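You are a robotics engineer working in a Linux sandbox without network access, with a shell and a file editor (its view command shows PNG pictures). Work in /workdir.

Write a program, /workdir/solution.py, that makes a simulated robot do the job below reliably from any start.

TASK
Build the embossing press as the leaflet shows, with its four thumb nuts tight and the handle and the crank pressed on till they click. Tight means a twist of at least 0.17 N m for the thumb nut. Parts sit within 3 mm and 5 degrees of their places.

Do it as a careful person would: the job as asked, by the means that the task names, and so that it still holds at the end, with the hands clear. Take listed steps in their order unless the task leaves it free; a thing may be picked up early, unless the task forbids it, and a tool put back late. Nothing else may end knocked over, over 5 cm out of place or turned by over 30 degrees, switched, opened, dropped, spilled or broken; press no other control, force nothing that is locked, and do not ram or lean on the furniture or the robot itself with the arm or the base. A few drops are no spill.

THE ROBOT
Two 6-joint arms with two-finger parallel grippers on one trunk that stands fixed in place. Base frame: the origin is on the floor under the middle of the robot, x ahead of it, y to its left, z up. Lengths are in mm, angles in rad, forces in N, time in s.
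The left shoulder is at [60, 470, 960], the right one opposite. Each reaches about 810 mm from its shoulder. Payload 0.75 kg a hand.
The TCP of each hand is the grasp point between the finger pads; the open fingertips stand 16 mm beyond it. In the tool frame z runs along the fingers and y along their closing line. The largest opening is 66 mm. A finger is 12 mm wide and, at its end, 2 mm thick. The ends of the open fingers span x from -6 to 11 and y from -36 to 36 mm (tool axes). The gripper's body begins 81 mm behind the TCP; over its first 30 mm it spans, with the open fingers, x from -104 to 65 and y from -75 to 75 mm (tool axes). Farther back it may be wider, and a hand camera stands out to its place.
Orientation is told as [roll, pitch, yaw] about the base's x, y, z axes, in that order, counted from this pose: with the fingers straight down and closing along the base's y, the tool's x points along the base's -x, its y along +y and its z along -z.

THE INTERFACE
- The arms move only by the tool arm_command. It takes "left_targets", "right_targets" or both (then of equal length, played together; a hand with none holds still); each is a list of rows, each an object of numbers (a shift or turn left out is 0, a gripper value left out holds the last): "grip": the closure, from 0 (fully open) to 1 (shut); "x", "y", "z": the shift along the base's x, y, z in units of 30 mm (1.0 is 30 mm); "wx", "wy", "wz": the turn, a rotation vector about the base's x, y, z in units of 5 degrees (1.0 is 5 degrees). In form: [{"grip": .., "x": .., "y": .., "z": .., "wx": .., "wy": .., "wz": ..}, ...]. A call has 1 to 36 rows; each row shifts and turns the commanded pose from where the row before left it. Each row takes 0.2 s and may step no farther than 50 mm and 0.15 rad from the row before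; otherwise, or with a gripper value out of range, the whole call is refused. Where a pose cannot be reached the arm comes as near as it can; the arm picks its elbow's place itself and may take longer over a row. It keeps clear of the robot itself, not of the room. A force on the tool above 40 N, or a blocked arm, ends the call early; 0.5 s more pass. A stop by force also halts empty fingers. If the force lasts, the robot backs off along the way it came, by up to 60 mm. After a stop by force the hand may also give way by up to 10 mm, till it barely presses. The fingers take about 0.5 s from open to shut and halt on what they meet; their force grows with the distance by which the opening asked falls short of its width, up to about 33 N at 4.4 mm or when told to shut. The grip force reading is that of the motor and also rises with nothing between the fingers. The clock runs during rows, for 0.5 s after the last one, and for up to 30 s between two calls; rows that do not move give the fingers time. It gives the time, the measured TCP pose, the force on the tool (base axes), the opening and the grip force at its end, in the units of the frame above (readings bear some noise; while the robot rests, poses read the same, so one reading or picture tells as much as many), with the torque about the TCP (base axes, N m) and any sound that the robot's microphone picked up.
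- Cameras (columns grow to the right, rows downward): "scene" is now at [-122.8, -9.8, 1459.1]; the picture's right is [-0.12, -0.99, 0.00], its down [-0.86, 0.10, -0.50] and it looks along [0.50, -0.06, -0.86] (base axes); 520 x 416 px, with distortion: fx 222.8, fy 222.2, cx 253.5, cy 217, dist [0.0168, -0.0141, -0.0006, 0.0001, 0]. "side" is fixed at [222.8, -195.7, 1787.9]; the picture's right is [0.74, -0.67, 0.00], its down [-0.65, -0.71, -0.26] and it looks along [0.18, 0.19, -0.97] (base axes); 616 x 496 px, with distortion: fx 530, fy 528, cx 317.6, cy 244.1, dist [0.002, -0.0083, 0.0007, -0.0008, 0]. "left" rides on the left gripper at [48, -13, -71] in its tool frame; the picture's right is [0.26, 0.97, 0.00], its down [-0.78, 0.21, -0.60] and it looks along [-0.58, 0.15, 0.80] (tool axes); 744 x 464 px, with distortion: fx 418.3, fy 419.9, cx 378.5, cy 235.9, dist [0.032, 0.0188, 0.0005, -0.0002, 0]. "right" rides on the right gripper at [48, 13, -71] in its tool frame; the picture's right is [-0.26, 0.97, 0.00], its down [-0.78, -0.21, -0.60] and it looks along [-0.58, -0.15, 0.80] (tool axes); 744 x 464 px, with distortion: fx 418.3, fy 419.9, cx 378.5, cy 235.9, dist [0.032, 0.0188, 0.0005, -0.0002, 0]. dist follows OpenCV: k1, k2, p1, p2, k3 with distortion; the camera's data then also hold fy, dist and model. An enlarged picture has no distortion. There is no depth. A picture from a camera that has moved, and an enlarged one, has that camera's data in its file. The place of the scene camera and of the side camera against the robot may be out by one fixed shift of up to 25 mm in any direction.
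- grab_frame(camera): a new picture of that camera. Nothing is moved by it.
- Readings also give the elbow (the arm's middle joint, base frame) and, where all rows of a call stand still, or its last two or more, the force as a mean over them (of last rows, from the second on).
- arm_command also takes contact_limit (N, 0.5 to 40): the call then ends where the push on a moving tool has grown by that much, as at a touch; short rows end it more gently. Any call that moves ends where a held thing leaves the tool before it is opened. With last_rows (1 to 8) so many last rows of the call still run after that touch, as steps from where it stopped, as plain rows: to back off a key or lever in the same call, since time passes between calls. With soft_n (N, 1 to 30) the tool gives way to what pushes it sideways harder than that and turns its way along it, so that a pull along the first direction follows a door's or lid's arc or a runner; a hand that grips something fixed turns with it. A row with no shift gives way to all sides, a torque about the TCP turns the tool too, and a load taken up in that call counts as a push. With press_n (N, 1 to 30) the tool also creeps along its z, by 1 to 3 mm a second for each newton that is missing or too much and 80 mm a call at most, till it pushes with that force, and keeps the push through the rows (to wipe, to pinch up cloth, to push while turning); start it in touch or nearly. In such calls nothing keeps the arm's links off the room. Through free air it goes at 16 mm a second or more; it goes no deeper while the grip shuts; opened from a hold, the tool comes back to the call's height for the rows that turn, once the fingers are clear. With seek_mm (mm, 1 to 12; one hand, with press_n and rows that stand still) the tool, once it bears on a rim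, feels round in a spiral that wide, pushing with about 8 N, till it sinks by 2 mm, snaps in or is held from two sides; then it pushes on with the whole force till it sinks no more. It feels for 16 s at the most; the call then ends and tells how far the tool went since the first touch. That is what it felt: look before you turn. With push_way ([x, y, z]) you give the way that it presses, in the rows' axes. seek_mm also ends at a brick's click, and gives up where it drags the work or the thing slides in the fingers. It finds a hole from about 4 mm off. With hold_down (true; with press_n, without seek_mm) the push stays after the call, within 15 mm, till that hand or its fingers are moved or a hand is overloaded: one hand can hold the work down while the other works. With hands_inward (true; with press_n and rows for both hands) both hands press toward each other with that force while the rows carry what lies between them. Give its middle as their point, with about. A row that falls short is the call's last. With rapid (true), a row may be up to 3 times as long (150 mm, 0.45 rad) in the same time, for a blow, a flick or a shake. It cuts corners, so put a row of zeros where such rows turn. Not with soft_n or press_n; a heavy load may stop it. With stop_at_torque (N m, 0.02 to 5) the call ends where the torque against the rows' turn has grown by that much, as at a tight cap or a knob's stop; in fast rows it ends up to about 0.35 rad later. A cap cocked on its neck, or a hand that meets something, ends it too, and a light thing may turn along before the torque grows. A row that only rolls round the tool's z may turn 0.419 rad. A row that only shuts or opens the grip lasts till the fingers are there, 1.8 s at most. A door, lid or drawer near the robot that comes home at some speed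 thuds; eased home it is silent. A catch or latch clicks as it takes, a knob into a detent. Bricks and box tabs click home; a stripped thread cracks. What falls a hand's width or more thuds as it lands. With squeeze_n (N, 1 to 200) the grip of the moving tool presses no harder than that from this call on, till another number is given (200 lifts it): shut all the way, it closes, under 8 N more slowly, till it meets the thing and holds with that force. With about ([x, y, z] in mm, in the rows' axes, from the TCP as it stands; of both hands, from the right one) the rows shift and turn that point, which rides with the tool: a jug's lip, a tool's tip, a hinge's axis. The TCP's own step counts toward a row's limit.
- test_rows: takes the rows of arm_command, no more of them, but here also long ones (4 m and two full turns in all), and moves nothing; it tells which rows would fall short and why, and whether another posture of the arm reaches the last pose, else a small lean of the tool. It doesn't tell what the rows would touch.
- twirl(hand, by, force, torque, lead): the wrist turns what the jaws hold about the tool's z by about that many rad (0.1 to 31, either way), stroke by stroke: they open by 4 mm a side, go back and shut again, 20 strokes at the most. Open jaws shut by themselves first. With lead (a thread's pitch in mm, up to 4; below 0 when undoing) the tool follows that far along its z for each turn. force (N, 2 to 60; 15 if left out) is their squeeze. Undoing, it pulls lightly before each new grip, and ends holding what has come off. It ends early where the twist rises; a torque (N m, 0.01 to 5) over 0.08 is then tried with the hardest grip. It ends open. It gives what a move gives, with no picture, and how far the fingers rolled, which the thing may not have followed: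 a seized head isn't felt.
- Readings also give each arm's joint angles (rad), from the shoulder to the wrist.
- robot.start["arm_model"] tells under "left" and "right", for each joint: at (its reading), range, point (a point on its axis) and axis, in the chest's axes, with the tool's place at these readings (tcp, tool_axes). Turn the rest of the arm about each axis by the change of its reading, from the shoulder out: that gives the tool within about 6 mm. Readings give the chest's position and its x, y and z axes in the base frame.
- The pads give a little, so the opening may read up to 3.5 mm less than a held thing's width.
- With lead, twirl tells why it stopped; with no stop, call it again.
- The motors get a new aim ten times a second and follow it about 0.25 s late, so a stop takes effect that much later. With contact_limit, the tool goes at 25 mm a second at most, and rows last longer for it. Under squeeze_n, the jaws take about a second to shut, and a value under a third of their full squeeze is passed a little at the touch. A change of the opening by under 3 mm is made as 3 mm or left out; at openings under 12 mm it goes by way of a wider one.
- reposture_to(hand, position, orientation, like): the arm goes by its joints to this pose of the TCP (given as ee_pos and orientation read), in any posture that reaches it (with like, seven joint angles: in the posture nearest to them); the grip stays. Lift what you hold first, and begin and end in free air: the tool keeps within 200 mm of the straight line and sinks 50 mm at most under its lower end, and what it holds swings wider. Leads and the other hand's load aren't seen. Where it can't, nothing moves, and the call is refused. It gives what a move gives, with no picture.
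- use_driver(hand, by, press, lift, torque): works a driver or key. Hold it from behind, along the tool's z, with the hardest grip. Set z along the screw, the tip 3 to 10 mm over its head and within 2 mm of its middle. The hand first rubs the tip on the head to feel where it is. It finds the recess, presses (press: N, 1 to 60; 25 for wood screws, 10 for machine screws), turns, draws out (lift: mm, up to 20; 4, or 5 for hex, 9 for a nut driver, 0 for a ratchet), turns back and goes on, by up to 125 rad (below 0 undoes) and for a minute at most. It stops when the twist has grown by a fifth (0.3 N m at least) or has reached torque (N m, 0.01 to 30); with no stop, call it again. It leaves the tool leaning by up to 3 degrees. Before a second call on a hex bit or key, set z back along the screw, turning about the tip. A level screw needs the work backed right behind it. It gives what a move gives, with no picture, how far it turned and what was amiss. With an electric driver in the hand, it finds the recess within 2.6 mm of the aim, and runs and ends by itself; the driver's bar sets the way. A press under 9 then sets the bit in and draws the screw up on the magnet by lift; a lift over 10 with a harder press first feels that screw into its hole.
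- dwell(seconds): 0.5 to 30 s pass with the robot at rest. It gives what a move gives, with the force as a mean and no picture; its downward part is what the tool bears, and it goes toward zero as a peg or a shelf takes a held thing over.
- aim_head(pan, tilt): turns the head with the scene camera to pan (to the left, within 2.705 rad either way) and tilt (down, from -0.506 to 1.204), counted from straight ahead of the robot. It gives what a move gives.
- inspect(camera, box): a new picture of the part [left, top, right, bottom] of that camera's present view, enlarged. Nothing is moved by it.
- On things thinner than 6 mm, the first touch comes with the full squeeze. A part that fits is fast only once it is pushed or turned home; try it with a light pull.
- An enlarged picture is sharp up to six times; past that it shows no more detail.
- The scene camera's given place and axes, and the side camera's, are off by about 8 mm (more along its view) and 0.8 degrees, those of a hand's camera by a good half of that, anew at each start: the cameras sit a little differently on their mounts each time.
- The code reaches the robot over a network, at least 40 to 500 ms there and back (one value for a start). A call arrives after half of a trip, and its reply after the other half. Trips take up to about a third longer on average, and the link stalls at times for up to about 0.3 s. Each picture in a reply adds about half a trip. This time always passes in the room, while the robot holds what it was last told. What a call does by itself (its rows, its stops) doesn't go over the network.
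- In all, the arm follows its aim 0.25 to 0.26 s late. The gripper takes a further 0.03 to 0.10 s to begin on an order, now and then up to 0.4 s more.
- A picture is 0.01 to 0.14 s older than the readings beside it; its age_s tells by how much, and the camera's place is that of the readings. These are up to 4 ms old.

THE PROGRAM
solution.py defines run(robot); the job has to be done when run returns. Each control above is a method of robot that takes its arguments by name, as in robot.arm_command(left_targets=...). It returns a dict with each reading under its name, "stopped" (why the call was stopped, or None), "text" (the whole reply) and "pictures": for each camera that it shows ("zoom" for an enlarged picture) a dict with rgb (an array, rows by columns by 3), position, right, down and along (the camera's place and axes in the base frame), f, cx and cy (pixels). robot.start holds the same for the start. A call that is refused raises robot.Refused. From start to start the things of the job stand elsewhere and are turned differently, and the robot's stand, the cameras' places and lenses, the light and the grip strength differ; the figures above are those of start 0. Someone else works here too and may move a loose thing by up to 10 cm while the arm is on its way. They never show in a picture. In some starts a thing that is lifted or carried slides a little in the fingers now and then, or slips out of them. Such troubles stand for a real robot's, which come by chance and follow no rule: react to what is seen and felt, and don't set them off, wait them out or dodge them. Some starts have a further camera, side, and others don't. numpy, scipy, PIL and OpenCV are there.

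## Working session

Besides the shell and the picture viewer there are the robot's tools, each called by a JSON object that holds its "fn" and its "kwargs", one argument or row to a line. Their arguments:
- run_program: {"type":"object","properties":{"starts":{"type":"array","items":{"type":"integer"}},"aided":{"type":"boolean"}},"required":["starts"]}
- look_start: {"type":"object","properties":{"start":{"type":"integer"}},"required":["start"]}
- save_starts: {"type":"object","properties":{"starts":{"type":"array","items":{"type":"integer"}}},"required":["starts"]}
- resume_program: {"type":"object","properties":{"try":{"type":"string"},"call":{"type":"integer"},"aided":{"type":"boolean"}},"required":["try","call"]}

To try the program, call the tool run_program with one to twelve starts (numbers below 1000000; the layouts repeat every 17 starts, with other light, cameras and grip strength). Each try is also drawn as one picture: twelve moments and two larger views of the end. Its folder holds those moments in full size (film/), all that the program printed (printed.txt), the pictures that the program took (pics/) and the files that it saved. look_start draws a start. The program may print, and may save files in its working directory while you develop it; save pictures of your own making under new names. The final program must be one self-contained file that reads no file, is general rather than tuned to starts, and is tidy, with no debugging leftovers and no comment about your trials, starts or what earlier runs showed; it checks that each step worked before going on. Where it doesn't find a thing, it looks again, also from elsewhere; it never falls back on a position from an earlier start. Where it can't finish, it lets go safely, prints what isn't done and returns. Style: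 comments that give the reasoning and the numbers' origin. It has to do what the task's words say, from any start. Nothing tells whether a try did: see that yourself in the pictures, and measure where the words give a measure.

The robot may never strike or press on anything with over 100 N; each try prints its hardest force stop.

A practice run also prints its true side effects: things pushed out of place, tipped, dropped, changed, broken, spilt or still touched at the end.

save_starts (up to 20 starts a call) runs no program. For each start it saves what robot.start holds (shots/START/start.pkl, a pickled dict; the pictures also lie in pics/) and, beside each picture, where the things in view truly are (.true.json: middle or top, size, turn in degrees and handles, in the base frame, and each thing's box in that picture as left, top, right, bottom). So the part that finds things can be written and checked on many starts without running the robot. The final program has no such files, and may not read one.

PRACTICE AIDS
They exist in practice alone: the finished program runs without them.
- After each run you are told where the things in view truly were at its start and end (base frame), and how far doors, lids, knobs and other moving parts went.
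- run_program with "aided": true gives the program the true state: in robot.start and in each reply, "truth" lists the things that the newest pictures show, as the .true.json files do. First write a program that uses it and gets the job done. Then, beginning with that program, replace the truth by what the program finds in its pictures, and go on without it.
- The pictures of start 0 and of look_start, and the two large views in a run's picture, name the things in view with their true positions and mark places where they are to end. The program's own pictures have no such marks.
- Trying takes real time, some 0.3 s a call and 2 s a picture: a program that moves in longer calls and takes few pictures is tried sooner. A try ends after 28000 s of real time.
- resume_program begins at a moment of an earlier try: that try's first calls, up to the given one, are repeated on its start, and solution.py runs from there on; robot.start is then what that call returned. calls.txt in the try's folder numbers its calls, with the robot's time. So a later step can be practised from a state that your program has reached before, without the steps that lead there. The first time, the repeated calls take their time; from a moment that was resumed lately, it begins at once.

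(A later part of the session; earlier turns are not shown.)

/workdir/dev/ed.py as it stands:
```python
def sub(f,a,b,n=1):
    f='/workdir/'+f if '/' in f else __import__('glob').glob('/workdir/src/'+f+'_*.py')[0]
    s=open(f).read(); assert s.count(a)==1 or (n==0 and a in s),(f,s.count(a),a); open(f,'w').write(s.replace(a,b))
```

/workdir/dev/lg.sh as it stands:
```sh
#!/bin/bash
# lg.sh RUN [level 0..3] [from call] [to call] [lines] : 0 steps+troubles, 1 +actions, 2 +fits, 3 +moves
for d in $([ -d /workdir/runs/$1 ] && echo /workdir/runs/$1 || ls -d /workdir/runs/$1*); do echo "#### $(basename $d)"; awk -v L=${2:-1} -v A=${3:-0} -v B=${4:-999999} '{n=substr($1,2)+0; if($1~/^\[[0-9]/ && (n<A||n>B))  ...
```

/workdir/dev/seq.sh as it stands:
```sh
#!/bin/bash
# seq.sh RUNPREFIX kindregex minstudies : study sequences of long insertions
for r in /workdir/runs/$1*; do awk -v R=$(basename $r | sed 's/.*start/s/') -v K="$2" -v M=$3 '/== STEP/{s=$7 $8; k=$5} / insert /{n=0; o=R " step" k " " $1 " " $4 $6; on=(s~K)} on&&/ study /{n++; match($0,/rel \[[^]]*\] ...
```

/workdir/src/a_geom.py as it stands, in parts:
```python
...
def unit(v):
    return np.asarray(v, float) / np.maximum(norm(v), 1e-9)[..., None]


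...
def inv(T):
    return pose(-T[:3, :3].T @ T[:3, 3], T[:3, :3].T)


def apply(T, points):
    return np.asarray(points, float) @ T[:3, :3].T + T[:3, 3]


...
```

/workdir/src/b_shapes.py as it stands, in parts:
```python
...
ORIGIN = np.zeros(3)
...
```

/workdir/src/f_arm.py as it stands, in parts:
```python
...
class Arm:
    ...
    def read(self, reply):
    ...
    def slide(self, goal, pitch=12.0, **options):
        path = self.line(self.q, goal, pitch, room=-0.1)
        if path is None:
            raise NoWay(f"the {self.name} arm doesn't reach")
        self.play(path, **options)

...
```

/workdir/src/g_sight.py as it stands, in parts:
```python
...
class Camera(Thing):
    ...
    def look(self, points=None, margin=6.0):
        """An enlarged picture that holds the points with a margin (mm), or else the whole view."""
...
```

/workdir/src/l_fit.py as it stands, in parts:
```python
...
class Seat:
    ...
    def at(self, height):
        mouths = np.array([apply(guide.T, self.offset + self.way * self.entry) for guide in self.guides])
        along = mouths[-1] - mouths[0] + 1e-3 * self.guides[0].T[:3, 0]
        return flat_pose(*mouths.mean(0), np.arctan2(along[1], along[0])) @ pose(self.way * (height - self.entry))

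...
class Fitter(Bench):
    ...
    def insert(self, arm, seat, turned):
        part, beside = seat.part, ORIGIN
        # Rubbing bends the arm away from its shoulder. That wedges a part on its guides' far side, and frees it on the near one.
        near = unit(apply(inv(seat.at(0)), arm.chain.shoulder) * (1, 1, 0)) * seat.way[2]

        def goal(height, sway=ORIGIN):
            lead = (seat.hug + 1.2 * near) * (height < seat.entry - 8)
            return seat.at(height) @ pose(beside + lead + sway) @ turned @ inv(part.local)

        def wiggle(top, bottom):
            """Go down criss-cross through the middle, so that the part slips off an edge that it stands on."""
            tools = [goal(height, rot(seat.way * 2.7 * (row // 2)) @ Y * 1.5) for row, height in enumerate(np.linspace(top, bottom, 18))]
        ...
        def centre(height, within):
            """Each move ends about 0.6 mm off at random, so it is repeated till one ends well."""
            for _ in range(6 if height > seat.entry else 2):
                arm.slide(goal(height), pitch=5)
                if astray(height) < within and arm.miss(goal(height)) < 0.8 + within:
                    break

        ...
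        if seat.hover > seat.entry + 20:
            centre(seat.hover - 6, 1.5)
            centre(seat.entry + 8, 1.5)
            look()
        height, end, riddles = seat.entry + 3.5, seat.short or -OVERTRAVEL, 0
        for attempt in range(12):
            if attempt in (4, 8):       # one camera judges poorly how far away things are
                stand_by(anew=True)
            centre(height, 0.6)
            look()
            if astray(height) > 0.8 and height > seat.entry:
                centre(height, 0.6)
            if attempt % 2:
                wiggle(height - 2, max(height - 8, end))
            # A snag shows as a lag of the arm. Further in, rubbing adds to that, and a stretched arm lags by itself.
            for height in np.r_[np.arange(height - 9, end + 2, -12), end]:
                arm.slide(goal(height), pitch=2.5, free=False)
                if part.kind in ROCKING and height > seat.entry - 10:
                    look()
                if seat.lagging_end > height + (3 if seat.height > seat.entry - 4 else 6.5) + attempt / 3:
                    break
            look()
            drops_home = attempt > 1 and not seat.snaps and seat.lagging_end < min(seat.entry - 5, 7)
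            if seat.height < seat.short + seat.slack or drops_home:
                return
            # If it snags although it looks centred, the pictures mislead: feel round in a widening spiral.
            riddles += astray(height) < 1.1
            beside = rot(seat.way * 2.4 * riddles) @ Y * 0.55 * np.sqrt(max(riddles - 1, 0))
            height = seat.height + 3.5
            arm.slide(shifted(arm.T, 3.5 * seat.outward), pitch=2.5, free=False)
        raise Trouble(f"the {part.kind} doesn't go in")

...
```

```bash
cd /workdir && for r in 17 19 30; do dev/seq.sh 046_start$r 'block|roller' 2 330 | cut -c1-340 | head -6; done; dev/lg.sh 046_start19 1 250 400 40 | cut -c1-170
```

```text
s17 step5 [243 left22 .1,.3,-.4|77 -.1,.4,.2|72 -.6,.6,.2|0
s17 step6 [282 left22 -.2,.7,-.3|76 -.6,.4,.1|72 .8,.6,.2|0
s17 step7 [320 right57 -1.8,-.5,.2|27 1.1,.7,.1|22 .7,.8,.2|15 .7,-.1,.0|0
s17 step8 [365 left15 -.2,.2,.3|47 -.2,.8,-.0|42 -.5,.2,-.0|8 -.6,-.6,.0|10 -.5,.2,-.0|9 -.6,-.7,.0|12 -.5,-.2,-.1|8 -.5,.2,-.2|15 -.4,.6,-.3|8 -.3,.5,-.5|11 -.5,-.0,-.2|14 -.4,.0,-.1|8 -.4,-.3,-.2|12 -.4,.2,-.2|8 -.4,-.3,-.1|14 -.4,.7,-.2|8 -.4,-.3,-.3|10 -.4,.1,-.2|8 -.5,- !
s17 step8 [497 left15 -.7,-.5,-.1|45 -.9,-.2,.1|42 -.5,.5,.1|8 -.6,-.5,.0|9 -.5,.5,-.2|8 -.6,.0,-.1|16 -.5,.4,-.1|8 -.6,-.6,.0|14 -.6,.5,.1|8 -.3,-.3,-.3|9 -.4,-.3,-.2|12 -.4,.3,-.1|8 -.4,-.3,-.2|12 -.3,-.3,-.2|8 -.4,-.3,-.3|11 -.4,-.2,-.2|8 -.4,-.3,-.3|10 -.4,-.3,-.2|8 -.6, !
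s17 step8 [633 left15 -.3,1.8,-.2|49 -.3,-.1,-.2|43 -.6,.5,.0|8 -.6,-.4,-.1|10 -.6,.3,-.0|8 -.6,-.4,-.0|11 -.6,-.5,-.0|8 -.6,-.4,-.1|12 -.6,.0,-.2|8 -.4,-.2,-.5|9 -.5,-.3,-.1|12 -.5,-.3,-.1|8 -.4,-.3,-.2|11 -.4,-.3,-.2|8 -.3,-.3,-.4|11 -.4,-.2,-.3|8 -.4,-.3,-.3|10 -.3,-.3,-.3| !
s19 step5 [207 left15 1.3,-.7,-.2|74 .4,-.3,-.2|71 -.5,-.2,.1|0
s19 step6 [243 left23 -.8,-.6,-.1|74 .3,.5,.0|72 .8,.6,-.3|1
s19 step7 [284 right0 1.2,-.9,.0|28 .8,-.0,.2|22 -1.9,-.6,.0|17 -2.1,-.7,.0|17 -.2,-.3,-.0|21 -1.3,-.9,-.3|14 -4.0,-.7,-.1|14 .3,-.1,.3|18 1.4,.5,-.2|-1
s19 step8 [348 left15 -.0,.1,-.0|47 -.3,.4,-.2|41 -.7,.5,.0|8 -.7,-.7,-.0|9 -.5,.7,-.0|8 -.7,-.5,-.0|9 -.6,.5,-.3|8 -.7,-.4,.0|11 -.6,.5,-.2|8 -.6,-.4,-.5|10 -.7,-.4,-.3|12 -.6,-.4,-.3|8 -.6,-.4,-.3|12 -.6,-.1,-.4|8 -.6,-.4,-.2|12 -.6,-.4,-.4|8 -.6,-.4,-.3|11 -.6,-.1,-.3|8 -0 !
s19 step8 [473 left16 -.1,.1,-.2|48 -.3,.7,.1|43 -.6,.5,-.1|8 -.6,-.5,-.1|9 -.6,.4,-.1|8 -.7,-.6,-.2|10 -.6,-.1,-.1|8 -.7,-.7,-.1|11 -.6,-.3,-.3|8 -.5,-.3,-.4|10 -.6,-.4,-.4|11 -.5,-.2,-.3|8 -.6,-.4,-.3|10 -.6,-.3,-.3|8 -.5,-.2,-.6|12 -.6,-.3,-.4|8 -.4,-.3,-.6|13 -.5,-.3,-.3| !
s19 step8 [603 left16 -.6,.3,-.4|48 .4,.9,-.2|43 -.5,.7,-.0|8 -.6,-.5,-.0|10 -.5,.2,-.3|8 -.6,-.6,-.1|10 -.6,-.3,.0|8 -.7,-.5,.0|11 -.5,-.2,-.3|8 -.5,-.3,-.5|10 -.6,-.3,-.3|11 -.5,-.2,-.3|9 -.5,-.3,-.5|12 -.4,-.2,-.7|8 -.6,-.3,-.3|12 -.5,-.3,-.4|10 -.5,-.3,-.3|14 -.6,-.3,-.3| !
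s30 step5 [163 left8 .2,.6,-.1|76 -.0,.4,.2|70 .3,.7,-.4|1
s30 step6 [211 left22 -.0,.6,.3|77 .5,.3,-.0|70 .7,.4,.2|0
s30 step7 [248 right0 -2.6,-.3,.2|25 -.7,-.8,-.5|21 1.5,.0,-.0|16 .1,.3,.1|0
s30 step8 [293 left0 -.9,.8,-.0|48 -.3,-.5,-.0|41 -.9,-1.5,.2|8 -.3,-1.4,-.2|8 -.3,.4,.1|8 -.4,-1.2,-.2|10 -.3,-.1,-.0|8 -.4,-.6,-.2|11 -.3,-.4,-.2|8 -.5,-.4,.1|12 -.4,-.1,.1|14 -.3,-.2,-.0|8 -.4,-.4,-.1|12 -.1,-.2,-1.0|8 -.4,-.4,.0|10 -.3,-.2,.0|8 -.3,-.3,-.5|15 -.3,-.1,-.2|8 -0 !
s30 step8 [421 left1 -.8,.7,.1|48 .1,-.2,.2|41 -.5,-.0,-.1|8 -.5,-.3,-.1|11 -.4,-.0,-.2|8 -.4,-.2,-.2|10 -.4,-.2,-.1|8 -.4,-.3,-.4|12 -.4,-.1,-.2|8 -.4,-.5,-.3|11 -.5,-.3,-.1|12 -.4,-.3,-.2|8 -.3,-.4,-.6|11 -.3,-.1,-.3|9 -.4,-.3,-.2|13 -.4,-.4,-.3|9 -.3,-.4,-.6|12 -.3,-.2,-.3 !
s30 step8 [552 left2 .6,-.4,.1|49 .4,.2,-.0|44 -.3,.0,-.1|8 -.4,-.3,-.2|11 -.3,-.2,-.2|8 -.4,-.2,-.3|10 -.4,-.1,-.3|8 -.4,-.3,-.3|10 -.4,-.3,-.3|8 -.4,-.4,-.3|9 -.4,-.5,-.3|10 -.3,-.3,-.3|8 -.4,-.5,-.3|12 -.3,-.3,-.6|8 -.3,-.4,-.3|11 -.3,-.3,-.3|8 -.4,-.4,-.3|12 -.3,-.3,-.3|8 !
#### 046_start19
[274 497s] take steel roller12 right lean 1 sw 0 at [586.7 -398.3 759.1] room 6.3
[282 511s] shut want 27.0 F[4 0 1] w26.4 miss [1 -0.3 0.3 -0.1 -0.2 -0]
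[284 513s] insert right lean 0
[290 538s] study True rel [-0.8 -1.9 91.1] h 91.1 tilt 0.3 yaw 0.2 F[-0 0 -0] w26.4
[295 549s] study True rel [1.2 -0.9 27.5] h 27.5 tilt 0.0 yaw 0.0 F[0 -1 -0] w26.4 SLID [-0.1 0 0.6 3.7 -0.4 -0]
[303 558s] study True rel [0.8 -0 22.4] h 22.4 tilt 0.1 yaw 0.2 F[-1 0 -5] w26.4 SLID [0.4 0 0.3 5.1 -0.3 -0]
[309 568s] study True rel [-1.9 -0.6 16.9] h 16.9 tilt 1.5 yaw 0.0 F[0 0 2] w26.4 SLID [0.2 -0 0.4 5 -1.1 0]
[311 568s] fit r steel roller q 0.55 n 147 d [-0.7 1.3 0.7 7 6 0.7]
[311 568s] study True rel [-2.1 -0.7 16.8] h 16.8 tilt 1.6 yaw 0.0 F[0 0 2] w26.4 SLID [0.1 -0 0.4 6.4 -1.2 0.1]
[318 585s] study True rel [-0.2 -0.3 20.9] h 20.9 tilt 0.1 yaw -0.0 F[-4 -5 -2] w26.4 SLID [0 -0.1 0.4 8 -1.2 0.1]
[322 596s] fit r block q 0.51 n 15 d [-0.3 0.3 0 0 0 -0]
[322 596s] fit r block q 0.48 n 14 d [-0.3 0.2 0 0 0 -0]
[322 596s] fit l steel roller q 0.48 n 170 d [0.3 0.1 0.2 1.2 -1.3 -1]
[322 596s] fit r steel roller q 0.57 n 141 d [-0.1 0.2 0.1 0.2 -0.4 -0.1]
[322 596s] fit r steel roller q 0.57 n 141 d [-0.1 0.2 0.1 0.2 -0.4 -0.1]
[322 596s] fit l steel roller q 0.48 n 170 d [0.3 0.1 0.2 1.2 -1.3 -1]
[322 596s] study True rel [-1.3 -0.9 14.3] h 14.3 tilt 4.2 yaw -0.3 F[1 2 1] w26.4 SLID [0.3 0 0.4 8.1 -4.9 0.3]
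[324 596s] study True rel [-4 -0.7 14.2] h 14.2 tilt 4.5 yaw -0.1 F[1 2 1] w26.4 SLID [-2.3 -0.2 0.4 1.3 -5.2 -0.1]
[329 612s] study True rel [0.3 -0.1 18.5] h 18.5 tilt 0.3 yaw 0.3 F[-3 -3 -1] w26.4 SLID [-2.3 -0.1 0.3 -3.6 -5.4 -0.5]
[333 617s] fit r steel roller q 0.33 n 119 d [-0.8 1.2 0.1 -1.5 -1.1 0.3]
[333 617s] study True rel [1.4 0.5 -0.7] h -0.7 tilt 0.0 yaw -0.2 F[-1 -2 4] w26.4 SLID [-1.8 -0.6 1.5 -4 -5.3 -0.4]
[333 617s] let_go right F[-1 -2 4] w26.4
[340 630s] study True rel [1.4 0.2 -0.3] h -0.3 tilt 0.3 yaw -0.5 F[-1 -0 -2] w66.0
[340 630s] == STEP 8 mount block cpu 123
[340 630s] take block17 left lean 15 sw 0 at [465.7 234.2 760] room 9.0
[346 643s] shut want 23.2 F[1 -0 5] w22.5 miss [-0 0.3 -1 -0 0 -0]
[348 645s] insert left lean 15
[353 662s] study True rel [4.2 -1.5 72.6] h 72.6 tilt 0.4 yaw -0.2 F[1 -1 1] w22.5
[357 666s] study True rel [-0 0.1 46.6] h 46.6 tilt 0.2 yaw -0.0 F[0 0 0] w22.5
[360 668s] study True rel [-0.3 0.4 40.9] h 40.8 tilt 0.2 yaw -0.2 F[1 -0 0] w22.5
[366 676s] fit l base q 0.49 n 120 d [0.2 1.5 -1 0.1 0 -0.2]
[366 676s] study True rel [-0.7 0.5 7.8] h 7.8 tilt 0.6 yaw 0.0 F[-1 2 6] w22.5
[371 680s] fit l base q 0.57 n 120 d [-0.1 1.2 -1 0.2 0 -0.1]
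[371 680s] study True rel [-0.7 -0.7 9.4] h 9.4 tilt 0.1 yaw -0.0 F[3 -6 -4] w22.5
[375 688s] study True rel [-0.5 0.7 7.7] h 7.7 tilt 0.5 yaw -0.0 F[0 -1 11] w22.5
[380 693s] study True rel [-0.7 -0.5 9.4] h 9.4 tilt 0.1 yaw -0.0 F[6 -8 -3] w22.5
[383 695s] study True rel [-0.6 0.5 7.8] h 7.8 tilt 0.5 yaw -0.3 F[0 -1 4] w22.5
[388 699s] study True rel [-0.7 -0.4 10.6] h 10.6 tilt 0.2 yaw 0.0 F[4 -8 -6] w22.5
[392 706s] study True rel [-0.6 0.5 7.8] h 7.8 tilt 0.4 yaw -0.2 F[1 -2 8] w22.5
[397 718s] study True rel [-0.6 -0.4 10.4] h 10.4 tilt 0.1 yaw -0.5 F[1 -2 -5] w22.5
```

```bash
cd /workdir && cat > /tmp/e.py <<'E'
exec(open('/workdir/dev/ed.py').read())
sub('l','''        part, beside = seat.part, ORIGIN
''','''        part, beside, hug = seat.part, ORIGIN, seat.hug
''')
sub('l','near = unit(apply(inv(seat.at(0)), arm.chain.shoulder) * (1, 1, 0)) * seat.way[2]','near = unit(apply(inv(seat.at(0)), arm.chain.shoulder)) * Y * seat.way[2]')
sub('l','lead = (seat.hug + 1.2 * near)','lead = (hug + 1.2 * near)')
sub('l','''            centre(height, 0.6)
            look()
            if astray''','''            hug = seat.hug * (1, 0, -1, 0)[attempt % 4]      # a block may stand on the gear as well as on the roller
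            centre(height, 0.6)
            look()
            if astray''')
sub('l','''            if seat.height < seat.short + seat.slack or drops_home:
                return
''','''            if seat.height < seat.short + seat.slack or drops_home:
                if (hug != seat.hug).any():
                    arm.slide(goal(end, seat.hug - hug - beside), free=False)
                return
''')
E
python /tmp/e.py; dev/lg.sh 046_start28 1 690 830 50 | cut -c1-190;  dev/lg.sh 046_start31 1 610 720 50 | cut -c1-190
```

```text
#### 046_start28
[691 1023s] study True rel [-0.1 -0.1 12.4] h 12.4 tilt 0.2 yaw 0.0 F[-5 8 0] w22.2
[695 1030s] fit l pad q 0.53 n 80 d [0.2 1 -0.5 0 -0.5 -1]
[695 1030s] study True rel [0.1 0.4 6.2] h 6.2 tilt 0.5 yaw -0.3 F[-6 8 2] w22.2
[695 1030s] let_go left F[-6 8 2] w22.2
[702 1038s] study True rel [-0.4 -0.4 0.1] h 0.1 tilt 0.2 yaw -0.1 F[6 -9 -0] w66.0
[702 1038s] == STEP 13 mount guard cpu 170
[702 1038s] take guard7 left lean 24 sw 0 at [657.3 215.2 784] room 19.0
[710 1064s] shut want 41.0 F[-7 3 1] w42.3 miss [-0.6 -0.7 1 -0.2 -0 0]
[712 1066s] insert left lean 25
[716 1072s] fit l frame q 0.41 n 95 d [0.1 0.1 -0.3 0 0 -0.1]
[716 1072s] fit l frame q 0.45 n 95 d [0.1 0.4 -0.3 0 0 0]
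[716 1072s] fit r guard q 0.33 n 249 d [0.4 0.1 -0.5 -0.1 0.3 0.2]
[716 1072s] fit r guard q 0.36 n 248 d [0 -0 -0.4 -0.1 0 0]
[716 1072s] study True rel [1.6 7 103.9] h 103.9 tilt 4.1 yaw -0.8 F[4 -2 -2] w41.9 SLID [0.5 -5.9 0.2 3.5 0.4 2.2]
[720 1078s] study True rel [-2.6 0 18.1] h 18.1 tilt 0.3 yaw 0.2 F[2 -0 2] w41.9 SLID [0.6 -6 0.3 3.5 0.5 2.1]
[728 1085s] study True rel [0.7 0.3 15.7] h 15.7 tilt 0.1 yaw -0.4 F[-5 4 0] w41.9 SLID [0.7 -5.8 0.4 3.5 0.6 2.1]
[733 1090s] study True rel [0.3 0.1 0.4] h 0.4 tilt 0.4 yaw 0.2 F[3 -1 12] w41.9 SLID [0.7 -5.9 0.6 3.5 0.7 2.3]
[733 1090s] let_go left F[3 -1 12] w41.9
[740 1097s] study True rel [0.2 0.4 0.1] h 0.1 tilt 0.1 yaw -0.1 F[0 0 -3] w65.8
[740 1097s] == STEP 14 mount feed plate cpu 177
[740 1097s] take feed plate10 right lean 16 sw 0 at [445.8 -482.2 759.2] room 11.0
[742 1110s] fit r feed plate q 0.26 n 107 d [0.1 2.7 0.2 0.2 -0.1 0.5]
[742 1110s] fit r feed plate q 0.43 n 100 d [5.2 2.3 -7 2 -13.5 1.2]
[742 1110s] !! the feed plate isn't where it should be @ mount>fetch>take>close_on>lose
[744 1112s] refind feed plate10 [445.8 -482.2 759.2]
[747 1118s] fit s feed plate q 0.24 n 184 d [-0.2 3.1 0.9 0.2 0.1 -0.3]
[748 1118s] found [432.8 -536.5 760.4] up [0 -0 -1]
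[748 1118s] take feed plate9 right lean 17 sw 0 at [413.7 -279 760.7] room 13.2
[756 1134s] shut want 44.7 F[-1 -1 2] w43.6 miss [-0.1 0.6 0.1 0.1 0.1 0.3]
[758 1136s] insert right lean 19
[762 1148s] study True rel [1.1 -2 104.2] h 104.2 tilt 4.1 yaw -0.1 F[6 10 -0] w43.6
[769 1156s] study True rel [-0.8 -0.4 19.3] h 19.3 tilt 3.8 yaw 0.0 F[3 5 -2] w43.6
[776 1162s] study True rel [-0.4 -0.4 12.8] h 12.8 tilt 3.9 yaw -0.3 F[0 0 -1] w43.6
[780 1165s] study True rel [0.3 -0.6 1.6] h 1.6 tilt 4.2 yaw -0.1 F[6 8 -0] w43.6
[780 1165s] let_go right F[6 8 -0] w43.6
[787 1172s] fit r feed plate q 0.22 n 112 d [0.1 0.5 0.1 0.1 0.1 0]
[787 1172s] fit r feed plate q 0.22 n 112 d [0.2 0.9 0.2 0.1 0.1 0]
[787 1172s] study True rel [-0.4 -1.5 0.1] h 0.1 tilt 0.9 yaw -0.2 F[-1 -2 -1] w65.7
[787 1172s] == STEP 15 mount feed plate cpu 197
[793 1192s] !! there is no way to take the feed plate @ mount>fetch
[795 1193s] let_go right F[0 0 -0] w22.1
[800 1199s] refind feed plate10 [432.8 -534.3 760.7]
[803 1206s] fit s feed plate q 0.21 n 288 d [-0.2 -0.1 0.1 -0 0 0.1]
[804 1206s] found [425.1 -550.8 760.4] up [-0 -0 -1]
[810 1224s] !! there is no way to take the feed plate @ mount>fetch
[812 1226s] let_go right F[-1 -1 -0] w22.1
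[817 1232s] refind feed plate10 [425.2 -550.6 760.5]
[819 1235s] found [425.1 -550.8 760.5] up [-0 -0 -1]
[825 1249s] !! there is no way to take the feed plate @ mount>fetch
[827 1250s] let_go right F[2 -1 0] w22.1
#### 046_start31
[613 1072s] study True rel [0.8 -0.1 14.2] h 14.2 tilt 0.2 yaw 0.1 F[2 -2 0] w41.8 SLID [-1.2 7.1 -1.8 -6.1 -0.3 0]
[618 1084s] study True rel [-0.4 -1.6 -0.7] h -0.7 tilt 0.3 yaw -0.1 F[2 -1 5] w41.8 SLID [-1.7 7.3 -1.7 -6.1 -0.7 0]
[618 1084s] let_go left F[2 -1 5] w41.8
[625 1093s] study True rel [-0.5 -0.2 -0.4] h -0.4 tilt 0.3 yaw 0.0 F[-1 0 -3] w65.8
[625 1093s] == STEP 14 mount feed plate cpu 174
[625 1093s] take feed plate9 right lean 12 sw 0 at [331.1 -250.4 766.9] room 7.8
[635 1125s] shut want 44.7 F[1 0 1] w43.7 miss [-1.1 -2.3 -1.4 -0.3 0.2 -0]
[637 1127s] insert right lean 17
[639 1134s] !! stopped in row 4 (right hand): the held thing left the tool @ mount>insert>travel>follow>keep_to>play>send>call
[641 1136s] let_go right F[0 0 -2] w0.0
[646 1143s] refind feed plate9 [331.9 -249.1 869.7]
[649 1147s] fit s feed plate q 0.35 n 182 d [-13.3 9.4 -0.4 -0 -0.1 -4.1]
[650 1147s] found [355.2 -258 770.3] up [-0.1 -0 -1]
[656 1166s] !! there is no way to take the feed plate @ mount>fetch
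[658 1168s] let_go right F[3 2 -0] w21.9
[663 1175s] refind feed plate9 [354.1 -257.3 771.8]
[665 1178s] fit s feed plate q 0.23 n 286 d [-0.2 0.3 -0 0 -0 -0]
[666 1178s] found [336.4 -281.9 759.9] up [-0.1 0.9 0.4]
[668 1184s] fit r feed plate q 0.51 n 70 d [6.2 -8.8 -6.2 -1.8 2.2 -2.5]
[668 1184s] fit r feed plate q 0.51 n 71 d [5.3 -7.5 -0.3 0.3 0.4 -2]
[672 1195s] !! there is no way to take the feed plate @ mount>fetch
[674 1197s] let_go right F[-2 -2 -0] w21.9
[679 1204s] refind feed plate9 [336.4 -281.9 759.9]
[681 1207s] fit s feed plate q 0.35 n 168 d [0.5 -0.2 -0.5 0.1 0.2 -0.1]
[682 1207s] found [289.2 -311.2 766.5] up [-0 0.1 1]
[682 1207s] take feed plate9 right lean 17 sw 0 at [289.2 -311.2 766.5] room 19.0
[684 1221s] fit r feed plate q 0.50 n 100 d [7.6 -1.8 -4.2 1.9 -1.1 2.3]
[689 1229s] !! the fingers missed the feed plate @ mount>fetch>take>close_on
[691 1231s] let_go right F[0 1 -1] w0.0
[696 1238s] take feed plate9 right lean 17 sw 0 at [289.2 -311.2 766.5] room 19.0
[698 1245s] fit r feed plate q 0.48 n 94 d [6.7 5 -2.2 0.1 -0.3 3.2]
[698 1245s] fit r feed plate q 0.41 n 95 d [19.5 -0.3 -14.5 7.8 -1.9 -4.8]
[698 1245s] !! the feed plate isn't where it should be @ mount>fetch>take>close_on>lose
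[700 1248s] refind feed plate9 [289.2 -311.2 766.5]
[702 1252s] found [288.9 -311.2 766.8] up [-0 0.1 1]
[702 1252s] take feed plate9 right lean 14 sw 0 at [288.9 -311.2 766.8] room 12.2
[709 1273s] !! the fingers missed the feed plate @ mount>fetch>take>close_on
[709 1273s] == FAILED the fingers missed the feed plate
[711 1275s] let_go right F[-1 0 0] w0.0
```

View /workdir/runs/046_start28/film.png

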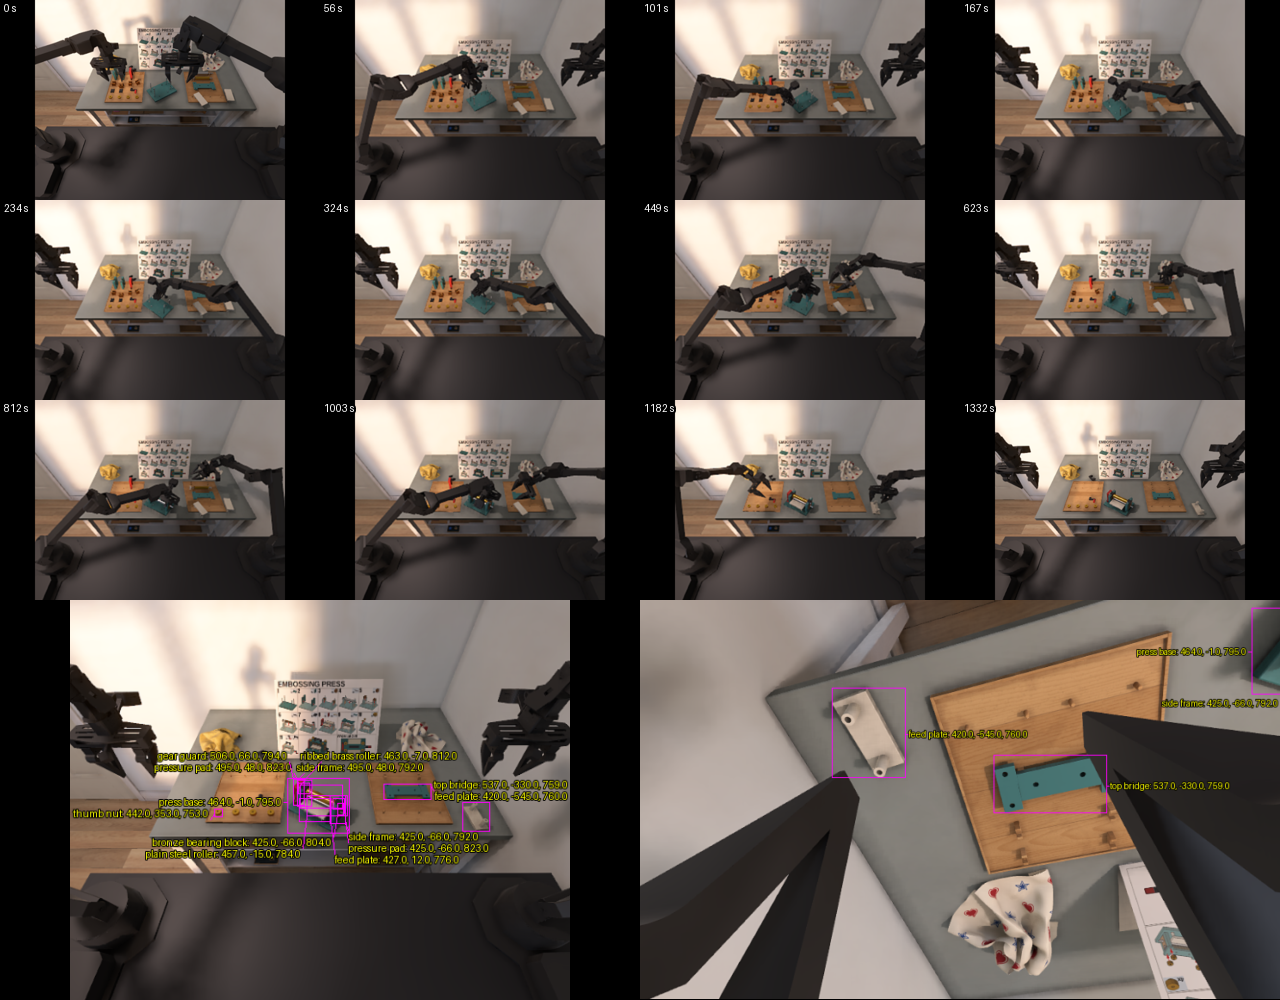

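```bash
cd /workdir && ls runs/046_start28/o | grep -i "feed" | head -20; ls runs/046_start31/o | grep feed | head -30 | tr '\n' ' '; cat dev/pic.sh; cat dev/mont.py; dev/lg.sh 046_start28 2 0 30 60 | grep -i "feed" | cut -c1-200; ls runs/046_start28/ | grep -v state
```

```text
0742r_feed_plate10.jpg
0747s_feed_plate10.jpg
0750r_feed_plate9.jpg
0758r_feed_plate9.jpg
0762l_feed_plate9.jpg
0762r_feed_plate9.jpg
0769l_feed_plate9.jpg
0769r_feed_plate9.jpg
0776l_feed_plate9.jpg
0776r_feed_plate9.jpg
0780l_feed_plate9.jpg
0780r_feed_plate9.jpg
0787l_feed_plate9.jpg
0787r_feed_plate9.jpg
0789r_feed_plate10.jpg
0803s_feed_plate10.jpg
0806r_feed_plate10.jpg
0819s_feed_plate10.jpg
0821r_feed_plate10.jpg
0834s_feed_plate10.jpg
0627r_feed_plate9.jpg 0637r_feed_plate9.jpg 0649s_feed_plate9.jpg 0652r_feed_plate9.jpg 0665s_feed_plate9.jpg 0668r_feed_plate9.jpg 0681s_feed_plate9.jpg 0684r_feed_plate9.jpg 0698r_feed_plate9.jpg 0702s_feed_plate9.jpg 0704r_feed_plate9.jpg #!/bin/bash
# pic.sh RUN cols scale call... : montage of the pictures taken at those calls -> v/a.png
d=$(ls -d /workdir/runs/$1 /workdir/runs/$1* 2>/dev/null|head -1); c=$2; s=$3; shift 3
python - $d $c $s "$@" <<'P'
import sys,glob,os,subprocess
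d=sys.argv[1]; calls=[int(l.split()[0]) for l in open(d+'/calls.txt') if 'inspect' in l or 'grab_frame' in l]
fs=sorted([f for f in glob.glob(d+'/pics/*.png') if not os.path.basename(f).startswith('000')],key=lambda f:int(os.path.basename(f).split('_')[0]))
m=dict(zip(calls[::-1],fs[::-1]))
subprocess.run(['python','/workdir/dev/mont.py','/workdir/v/a.png',sys.argv[2],sys.argv[3]]+[m[int(c)] for c in sys.argv[4:]])
P
#!/usr/bin/env python3
# mont.py out cols scale [-r] files...
import sys,cv2,numpy as np
out,cols,sc=sys.argv[1],int(sys.argv[2]),float(sys.argv[3]); fs=sys.argv[4:]
rot=fs[0]=='-r'
if rot: fs=fs[1:]
ims=[]
for f in fs:
    i=cv2.imread(f)
    if rot: i=i[::-1,::-1].copy()
    i=cv2.resize(i,None,fx=sc,fy=sc,interpolation=cv2.INTER_AREA if sc<1 else cv2.INTER_CUBIC)
    cv2.putText(i,f.split('/')[-1][:-4],(3,12),0,0.4,(0,255,255),1); ims.append(i)
H=max(i.shape[0] for i in ims);W=max(i.shape[1] for i in ims)
n=-(-len(ims)//cols); M=np.zeros((n*H,cols*W,3),np.uint8)
for k,i in enumerate(ims): M[k//cols*H:k//cols*H+i.shape[0],k%cols*W:k%cols*W+i.shape[1]]=i
cv2.imwrite(out,M); print(M.shape)
[22 24s] search feed plate ['0.61@[694 450]', '0.79@[790 521]', '0.71@[509 508]', '0.71@[508 508]']
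[22 24s] search feed plate ['1.80@[406 -281]', '1.75@[441 -486]', '1.81@[410 -283]', '1.75@[441 -486]', '1.05@[725 -407]', '1.05@[725 -407]']
calls.txt
film.png
log.txt
o
printed.txt
solution.py
```

```bash
cd /workdir && a=runs/046_start28/o; b=runs/046_start31/o; python dev/mont.py v/a.png 4 0.55 $a/0742r_feed_plate10.jpg $a/0747s_feed_plate10.jpg $a/0750r_feed_plate9.jpg $a/0789r_feed_plate10.jpg $b/0627r_feed_plate9.jpg $b/0637r_feed_plate9.jpg $b/0649s_feed_plate9.jpg $b/0652r_feed_plate9.jpg $b/0665s_feed_plate9.jpg $b/0668r_feed_plate9.jpg $b/0681s_feed_plate9.jpg $b/0684r_feed_plate9.jpg; ls shots | head -30 | tr '\n' ' '; cat src/h_survey.py src/g_sight.py
```

```text
(762, 1636, 3)
0 1 10 11 12 13 14 15 16 17 18 19 2 3 4 5 6 7 8 9 

# ----------------------------------------------------------------------------------------------
# Finding things whose place isn't known: colour patches suggest places, the outline in colour
# picks the likely turns, and the edges decide.
# ----------------------------------------------------------------------------------------------

# The colour by which a kind is spotted, and about how wide (mm) that patch is.
MARKS = {"base": ("teal", 130), "tray": ("wood", 250), "frame": ("teal", 40), "guard": ("red", 35),
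         "bridge": ("teal", 65), "feed plate": ("white", 50), "brass roller": ("brass", 35),
         "steel roller": ("white", 16), "crank": ("red", 18), "block": ("bronze", 32), "nut": ("yellow", 23),
         "handle": ("black", 24), "pad": ("black", 24)}
RAISED = {"bridge": 9, "steel roller": 1, "brass roller": 1}      # by their holders on the tray
WORKPLACE = np.array([(x, y, TABLE) for x in (220, 830) for y in (-640, 600)])     # as far as the arms reach


class Survey(Sight):
    def __init__(self, robot):
        super().__init__(robot)
        self.head = self.base = self.table = None
        self.trays = []

    def on_table(self, points, margin=0.0):
        inside = ((points[..., :2] > WORKPLACE[0, :2]) & (points[..., :2] < WORKPLACE[-1, :2])).all(-1)
        return inside if self.table is None else inside & (apply(inv(self.table.T), points)[..., 0] > margin)

    def ground(self, points):
        """The height of what lies under these points, and whether that is one plain surface."""
        for tray_ in self.trays:
            local = apply(inv(tray_.T), points)[:, :2]
            beyond = (np.abs(local) - (155, 130)).max(1)
            if beyond.min() < 3:
                plain = beyond.max() < -6 and all(norm(local - s.middle[:2]).min() > 15 for s in tray_.solids[5:])
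                return TABLE + TRAY_FLOOR * (beyond < 0).mean(), plain
        return TABLE, True

    def leeway(self, solids, T, across, yaw):
        """The doubt about a shape that lies at about T. On a rim or holder it may be 4 mm higher at one end."""
        corners = apply(T, corners_of(solids))
        if solids[0].colour == "wood" or self.ground(corners)[1]:
            return spread(across, 0.3, 0.2, yaw)
        return spread(across, 3, 4 / norm(corners - corners.mean(0)).max() / DEG, yaw)

    def search(self, view, kind, count, rests=1, thing=None):
        """Poses at which the view shows a thing of this kind that isn't known yet, with scores up to 2."""
        view.T = view.camera.T
        colour, width = MARKS[kind]
        solids = SHAPES[kind] + [s for p in self.parts if thing and p.holder is thing for s in placed(p.solids, p.local)]
        screens = self.in_front(view, thing)
        colours = Colours(view, screens)
        floor = view.on_level(np.mgrid[:view.size[0], :view.size[1]].T, TABLE + 10)
        scale = view.f / norm(floor[view.size[1] // 2, view.size[0] // 2] - view.eye)
        mark = corners_of([s for s in solids if s.colour == colour])
        reach = int(0.8 * scale * norm(mark - mark.mean(0)).max())
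        found = []
        for pixel in colours.patches(colour, width * scale, self.on_table(floor, -10), count + 4):
            guesses = []
            level = self.ground(floor[None, pixel[1], pixel[0]])[0]
            level += RAISED.get(kind, 0) * (level > TABLE)
            for up in RESTS.get(kind, [Z])[:rests]:
                period = 360 / len(LIKE.get(kind, [0])) if abs(up[2]) == 1 else 360
                for yaw in np.arange(0, period, 30 if period < 90 else 7.5) * DEG:
                    T = resting(kind, up, Z * level, yaw)
                    spot = apply(T, mark.mean(0))
                    guesses.append(colours.match(solids, shifted(T, view.on_level(pixel, spot[2]) - spot), reach))
            guesses.sort(key=lambda guess: -guess[0])
            guesses = [guess for guess in guesses[:40] if guess[0] > max(0.38, guesses[0][0] - 0.15)]
            if guesses:
                near = near_sight(view, screens, apply(guesses[0][1], corners_of(solids)))
                guesses.sort(key=lambda guess: -guess[0] - 2 * rough_fit(view, solids, guess[1], near, 6)[2])
                found.append(max((self.weigh(view, colours, solids, T, near) for _, T in guesses[:2 + rests]),
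                                 key=lambda weighed: weighed[0]))
        return found

    def weigh(self, view, colours, solids, T, screens):
        """Fit a guess to the edges, and score it by edges and colours."""
        doubt = self.leeway(solids, T, 5, 3) + self.belief.doubt(Thing(None, T), view.camera)
        fit = locate(view, solids, T, doubt, screens, 6)
        return fit.quality + colours.match(solids, fit.T)[0], fit.T, T

    def best_found(self, views, kind, count, rests=1, thing=None):
        """Of what the views show, the best few that don't overlap: each with its view, fit and guess."""
        found = [(score, view, T, guess) for view in views for score, T, guess in self.search(view, kind, count, rests, thing)]
        chosen = []
        for score, view, T, guess in sorted(found, key=lambda f: -f[0]):
            if score > (1.25 if kind in ("nut", "feed plate") else 1.1) and all(gap(SHAPES[kind], T, cloud(placed(SHAPES[kind], c[1]), 3)) > 3
                                    or norm(T[:3, 3] - c[1][:3, 3]) > 0.8 * MARKS[kind][1] for c in chosen):
                chosen.append((view, T, guess))
        return chosen[:count]

    def adopt(self, thing, view, T, guess):
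        """Take a found pose for the thing, and learn from the view about both the thing and the camera."""
        doubt = self.leeway(thing.solids, guess, 60, 20)
        self.belief.put(thing, guess, doubt)
        doubt = self.belief.doubt(thing, view.camera)
        fit = refine(view, thing.solids, T, guess, doubt, self.screens(view, thing), spread(1, 1, 1, 1))
        fit.T = view.camera.T @ inv(view.T) @ fit.T
        self.belief.learn(thing, view.camera, fit)
        return thing

    def new_part(self, kind, T=np.eye(4), cov=np.eye(6)):
        self.parts.append(self.belief.add(Thing(kind, T), cov))
        return self.parts[-1]

    def of_kind(self, kind):
        return [part for part in self.parts if part.kind == kind]

    def take_stock(self, views, wanted, rests=1):
        """Find the wanted things that aren't known yet."""
        for kind, count in wanted.items():
            missing = count - len(self.of_kind(kind))
            if missing > 0:
                for found in self.best_found(views, kind, missing, max(rests, 2 * (kind == "handle"))):
                    self.adopt(self.new_part(kind), *found)

    def furniture(self, tiles, wide):
        """Find the two trays, and from them the table's near edge and the leaflet behind them."""
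        self.take_stock(tiles, {"tray": 2})
        self.trays = sorted(self.of_kind("tray"), key=lambda t: -t.T[1, 3])
        if len(self.trays) < 2:
            raise Trouble("the trays aren't both in sight")
        for tray_ in self.trays:
            tray_.local = flat_pose(*tray_.T[:3, 3], wrap(yaw_of(tray_.T), np.pi))
        self.trays[0].kind = "small parts' tray"
        self.trays[0].solids = SHAPES[self.trays[0].kind]
        between = pose(np.mean([t.T[:3, 3] for t in self.trays], axis=0))
        self.table = self.new_part("table", shifted(between, -X * 205), spread(12, 0.01, 0.01, 1))
        self.see(tiles[1:2], self.table)
        self.see([wide], self.new_part("leaflet", shifted(between, X * 220), spread(25, 0.1, 0.1, 4)))


# ----------------------------------------------------------------------------------------------
# Looking at things.
# ----------------------------------------------------------------------------------------------

TABLE = 740.0       # heights count from the table's top; a different stand shows as an error of the arms
STILL = np.zeros((6, 6))
GROUND = ("table", "tray", "small parts' tray")
# A right fit finds about 90 % of a part's edges, and one on wood grain or on a neighbour up to 68 %.
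# It takes 73 % to believe that a part has moved, or less for those whose shape is less plain.
CONVINCING = {"base": 0.62, "brass roller": 0.66, "guard": 0.68, "steel roller": 0.7, "crank": 0.7, "fingers": 0.55,
              "table": 0.55, "leaflet": 0.35}


class Camera(Thing):
    def __init__(self, robot, name, picture, local, holder=None):
        super().__init__(name, local, holder)
        self.robot = robot
        self.f, self.centre = picture["f"], np.array([picture["cx"], picture["cy"]])
        self.size = np.array(picture["rgb"].shape[1::-1])

    def look(self, points=None, margin=6.0):
        """An enlarged picture that holds the points with a margin (mm), or else the whole view."""
        low, high = np.zeros(2), self.size
        if points is not None:
            local = apply(inv(self.T), points)
            depth = np.maximum(local[:, 2:], 20)
            low = np.clip(self.centre + self.f * ((local[:, :2] - margin) / depth).min(0), 0, self.size)
            high = np.clip(self.centre + self.f * ((local[:, :2] + margin) / depth).max(0), 0, self.size)
        extent = self.size * np.clip(((high - low) / self.size).max(), 1 / 6, 1)    # sharp up to six times
        corner = np.clip((low + high - extent) / 2, 0, self.size - extent)
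        reply = self.robot.inspect(camera=self.kind, box=[int(v) for v in np.r_[corner, corner + extent]])
        view = View(reply["pictures"]["zoom"], self.T)
        view.camera = self
        return view


def near_sight(view, solids, corners):
    """Those solids that come near the line of sight to a shape with these corners."""
    middle = corners.mean(0)
    reach = norm(corners - middle).max() + 15
    sight = np.linspace(view.eye, middle, 40)
    return [s for s in solids if norm(sight - s.middle).min() < reach + s.reach]


class Sight:
    """The robot's arms and cameras, and the parts that it knows of."""

    def __init__(self, robot):
        self.robot, self.belief, self.parts = robot, Belief(), []
        self.arms = [Arm(robot, name, self.belief) for name in ("left", "right")]
        for arm, arm.other in zip(self.arms, self.arms[::-1]):
            picture = robot.start["pictures"][arm.name]
            mount = inv(arm.T) @ camera_pose(picture)
            arm.camera = self.belief.add(Camera(robot, arm.name, picture, mount, arm), spread(5, 5, 0.7, 0.7))
            arm.fingers = self.belief.add(Thing("fingers", np.eye(4), arm), spread(0.05, 0.05, 0.05, 0.05))

    def in_front(self, view, thing):
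        """All that is known and could hide the thing from this view's camera."""
        solids = [s for arm in self.arms if thing is not arm.fingers for s in placed(fingers(arm.opening), arm.T)]
        solids += [s for arm in self.arms if view.camera is not arm.camera for s in placed(PALM, arm.T)]
        solids += [s for part in self.parts if part is not thing and part.kind not in GROUND for s in part.body]
        return [s for s in solids if (s.middle - view.eye) @ view.T[:3, 2] > 15]

    def screens(self, view, thing):
        return near_sight(view, self.in_front(view, thing), thing.corners)

    def fit(self, view, thing):
        view.T = view.camera.T
        return locate(view, thing.solids, thing.T, self.belief.doubt(thing, view.camera), self.screens(view, thing))

    def glance(self, camera, thing, *moves):
        return self.see([camera.look(thing.corners, 15)], thing, *moves)

    def see(self, views, thing, *moves, mover=None):
        """Find the thing near where it should be, and learn from that. Tells whether it is there.

        The moves are covariances of ever larger shifts that it (or the mover that carries it) may
        have made. The next one is tried unless every view that shows enough of it fits well, and
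        the outcome that the views together support best is kept.
        """
        before = after = self.belief.state()
        best = 0.0
        for move, order in itertools.product(moves or [STILL], itertools.permutations(views)):
            self.belief.restore(before)
            self.belief.unsettle(mover or thing, move)
            expected, support, content = thing.corners, 0.0, True
            for view in order:
                fit = self.fit(view, thing)
                is_far = norm(apply(fit.T, corners_of(thing.solids)) - expected).max() > 3
                if fit.quality > min(CONVINCING.get(thing.kind, 0.73), 1 if is_far else 0.57):
                    self.belief.learn(thing, view.camera, fit)
                    support += fit.quality
                content &= fit.quality > CONVINCING.get(thing.kind, 0.73) + 0.08 or len(fit.hits) < 40
            if support > best + 0.05:
                best, after = support, self.belief.state()
            if content:
                break
        self.belief.restore(after)
        return best > 0
```

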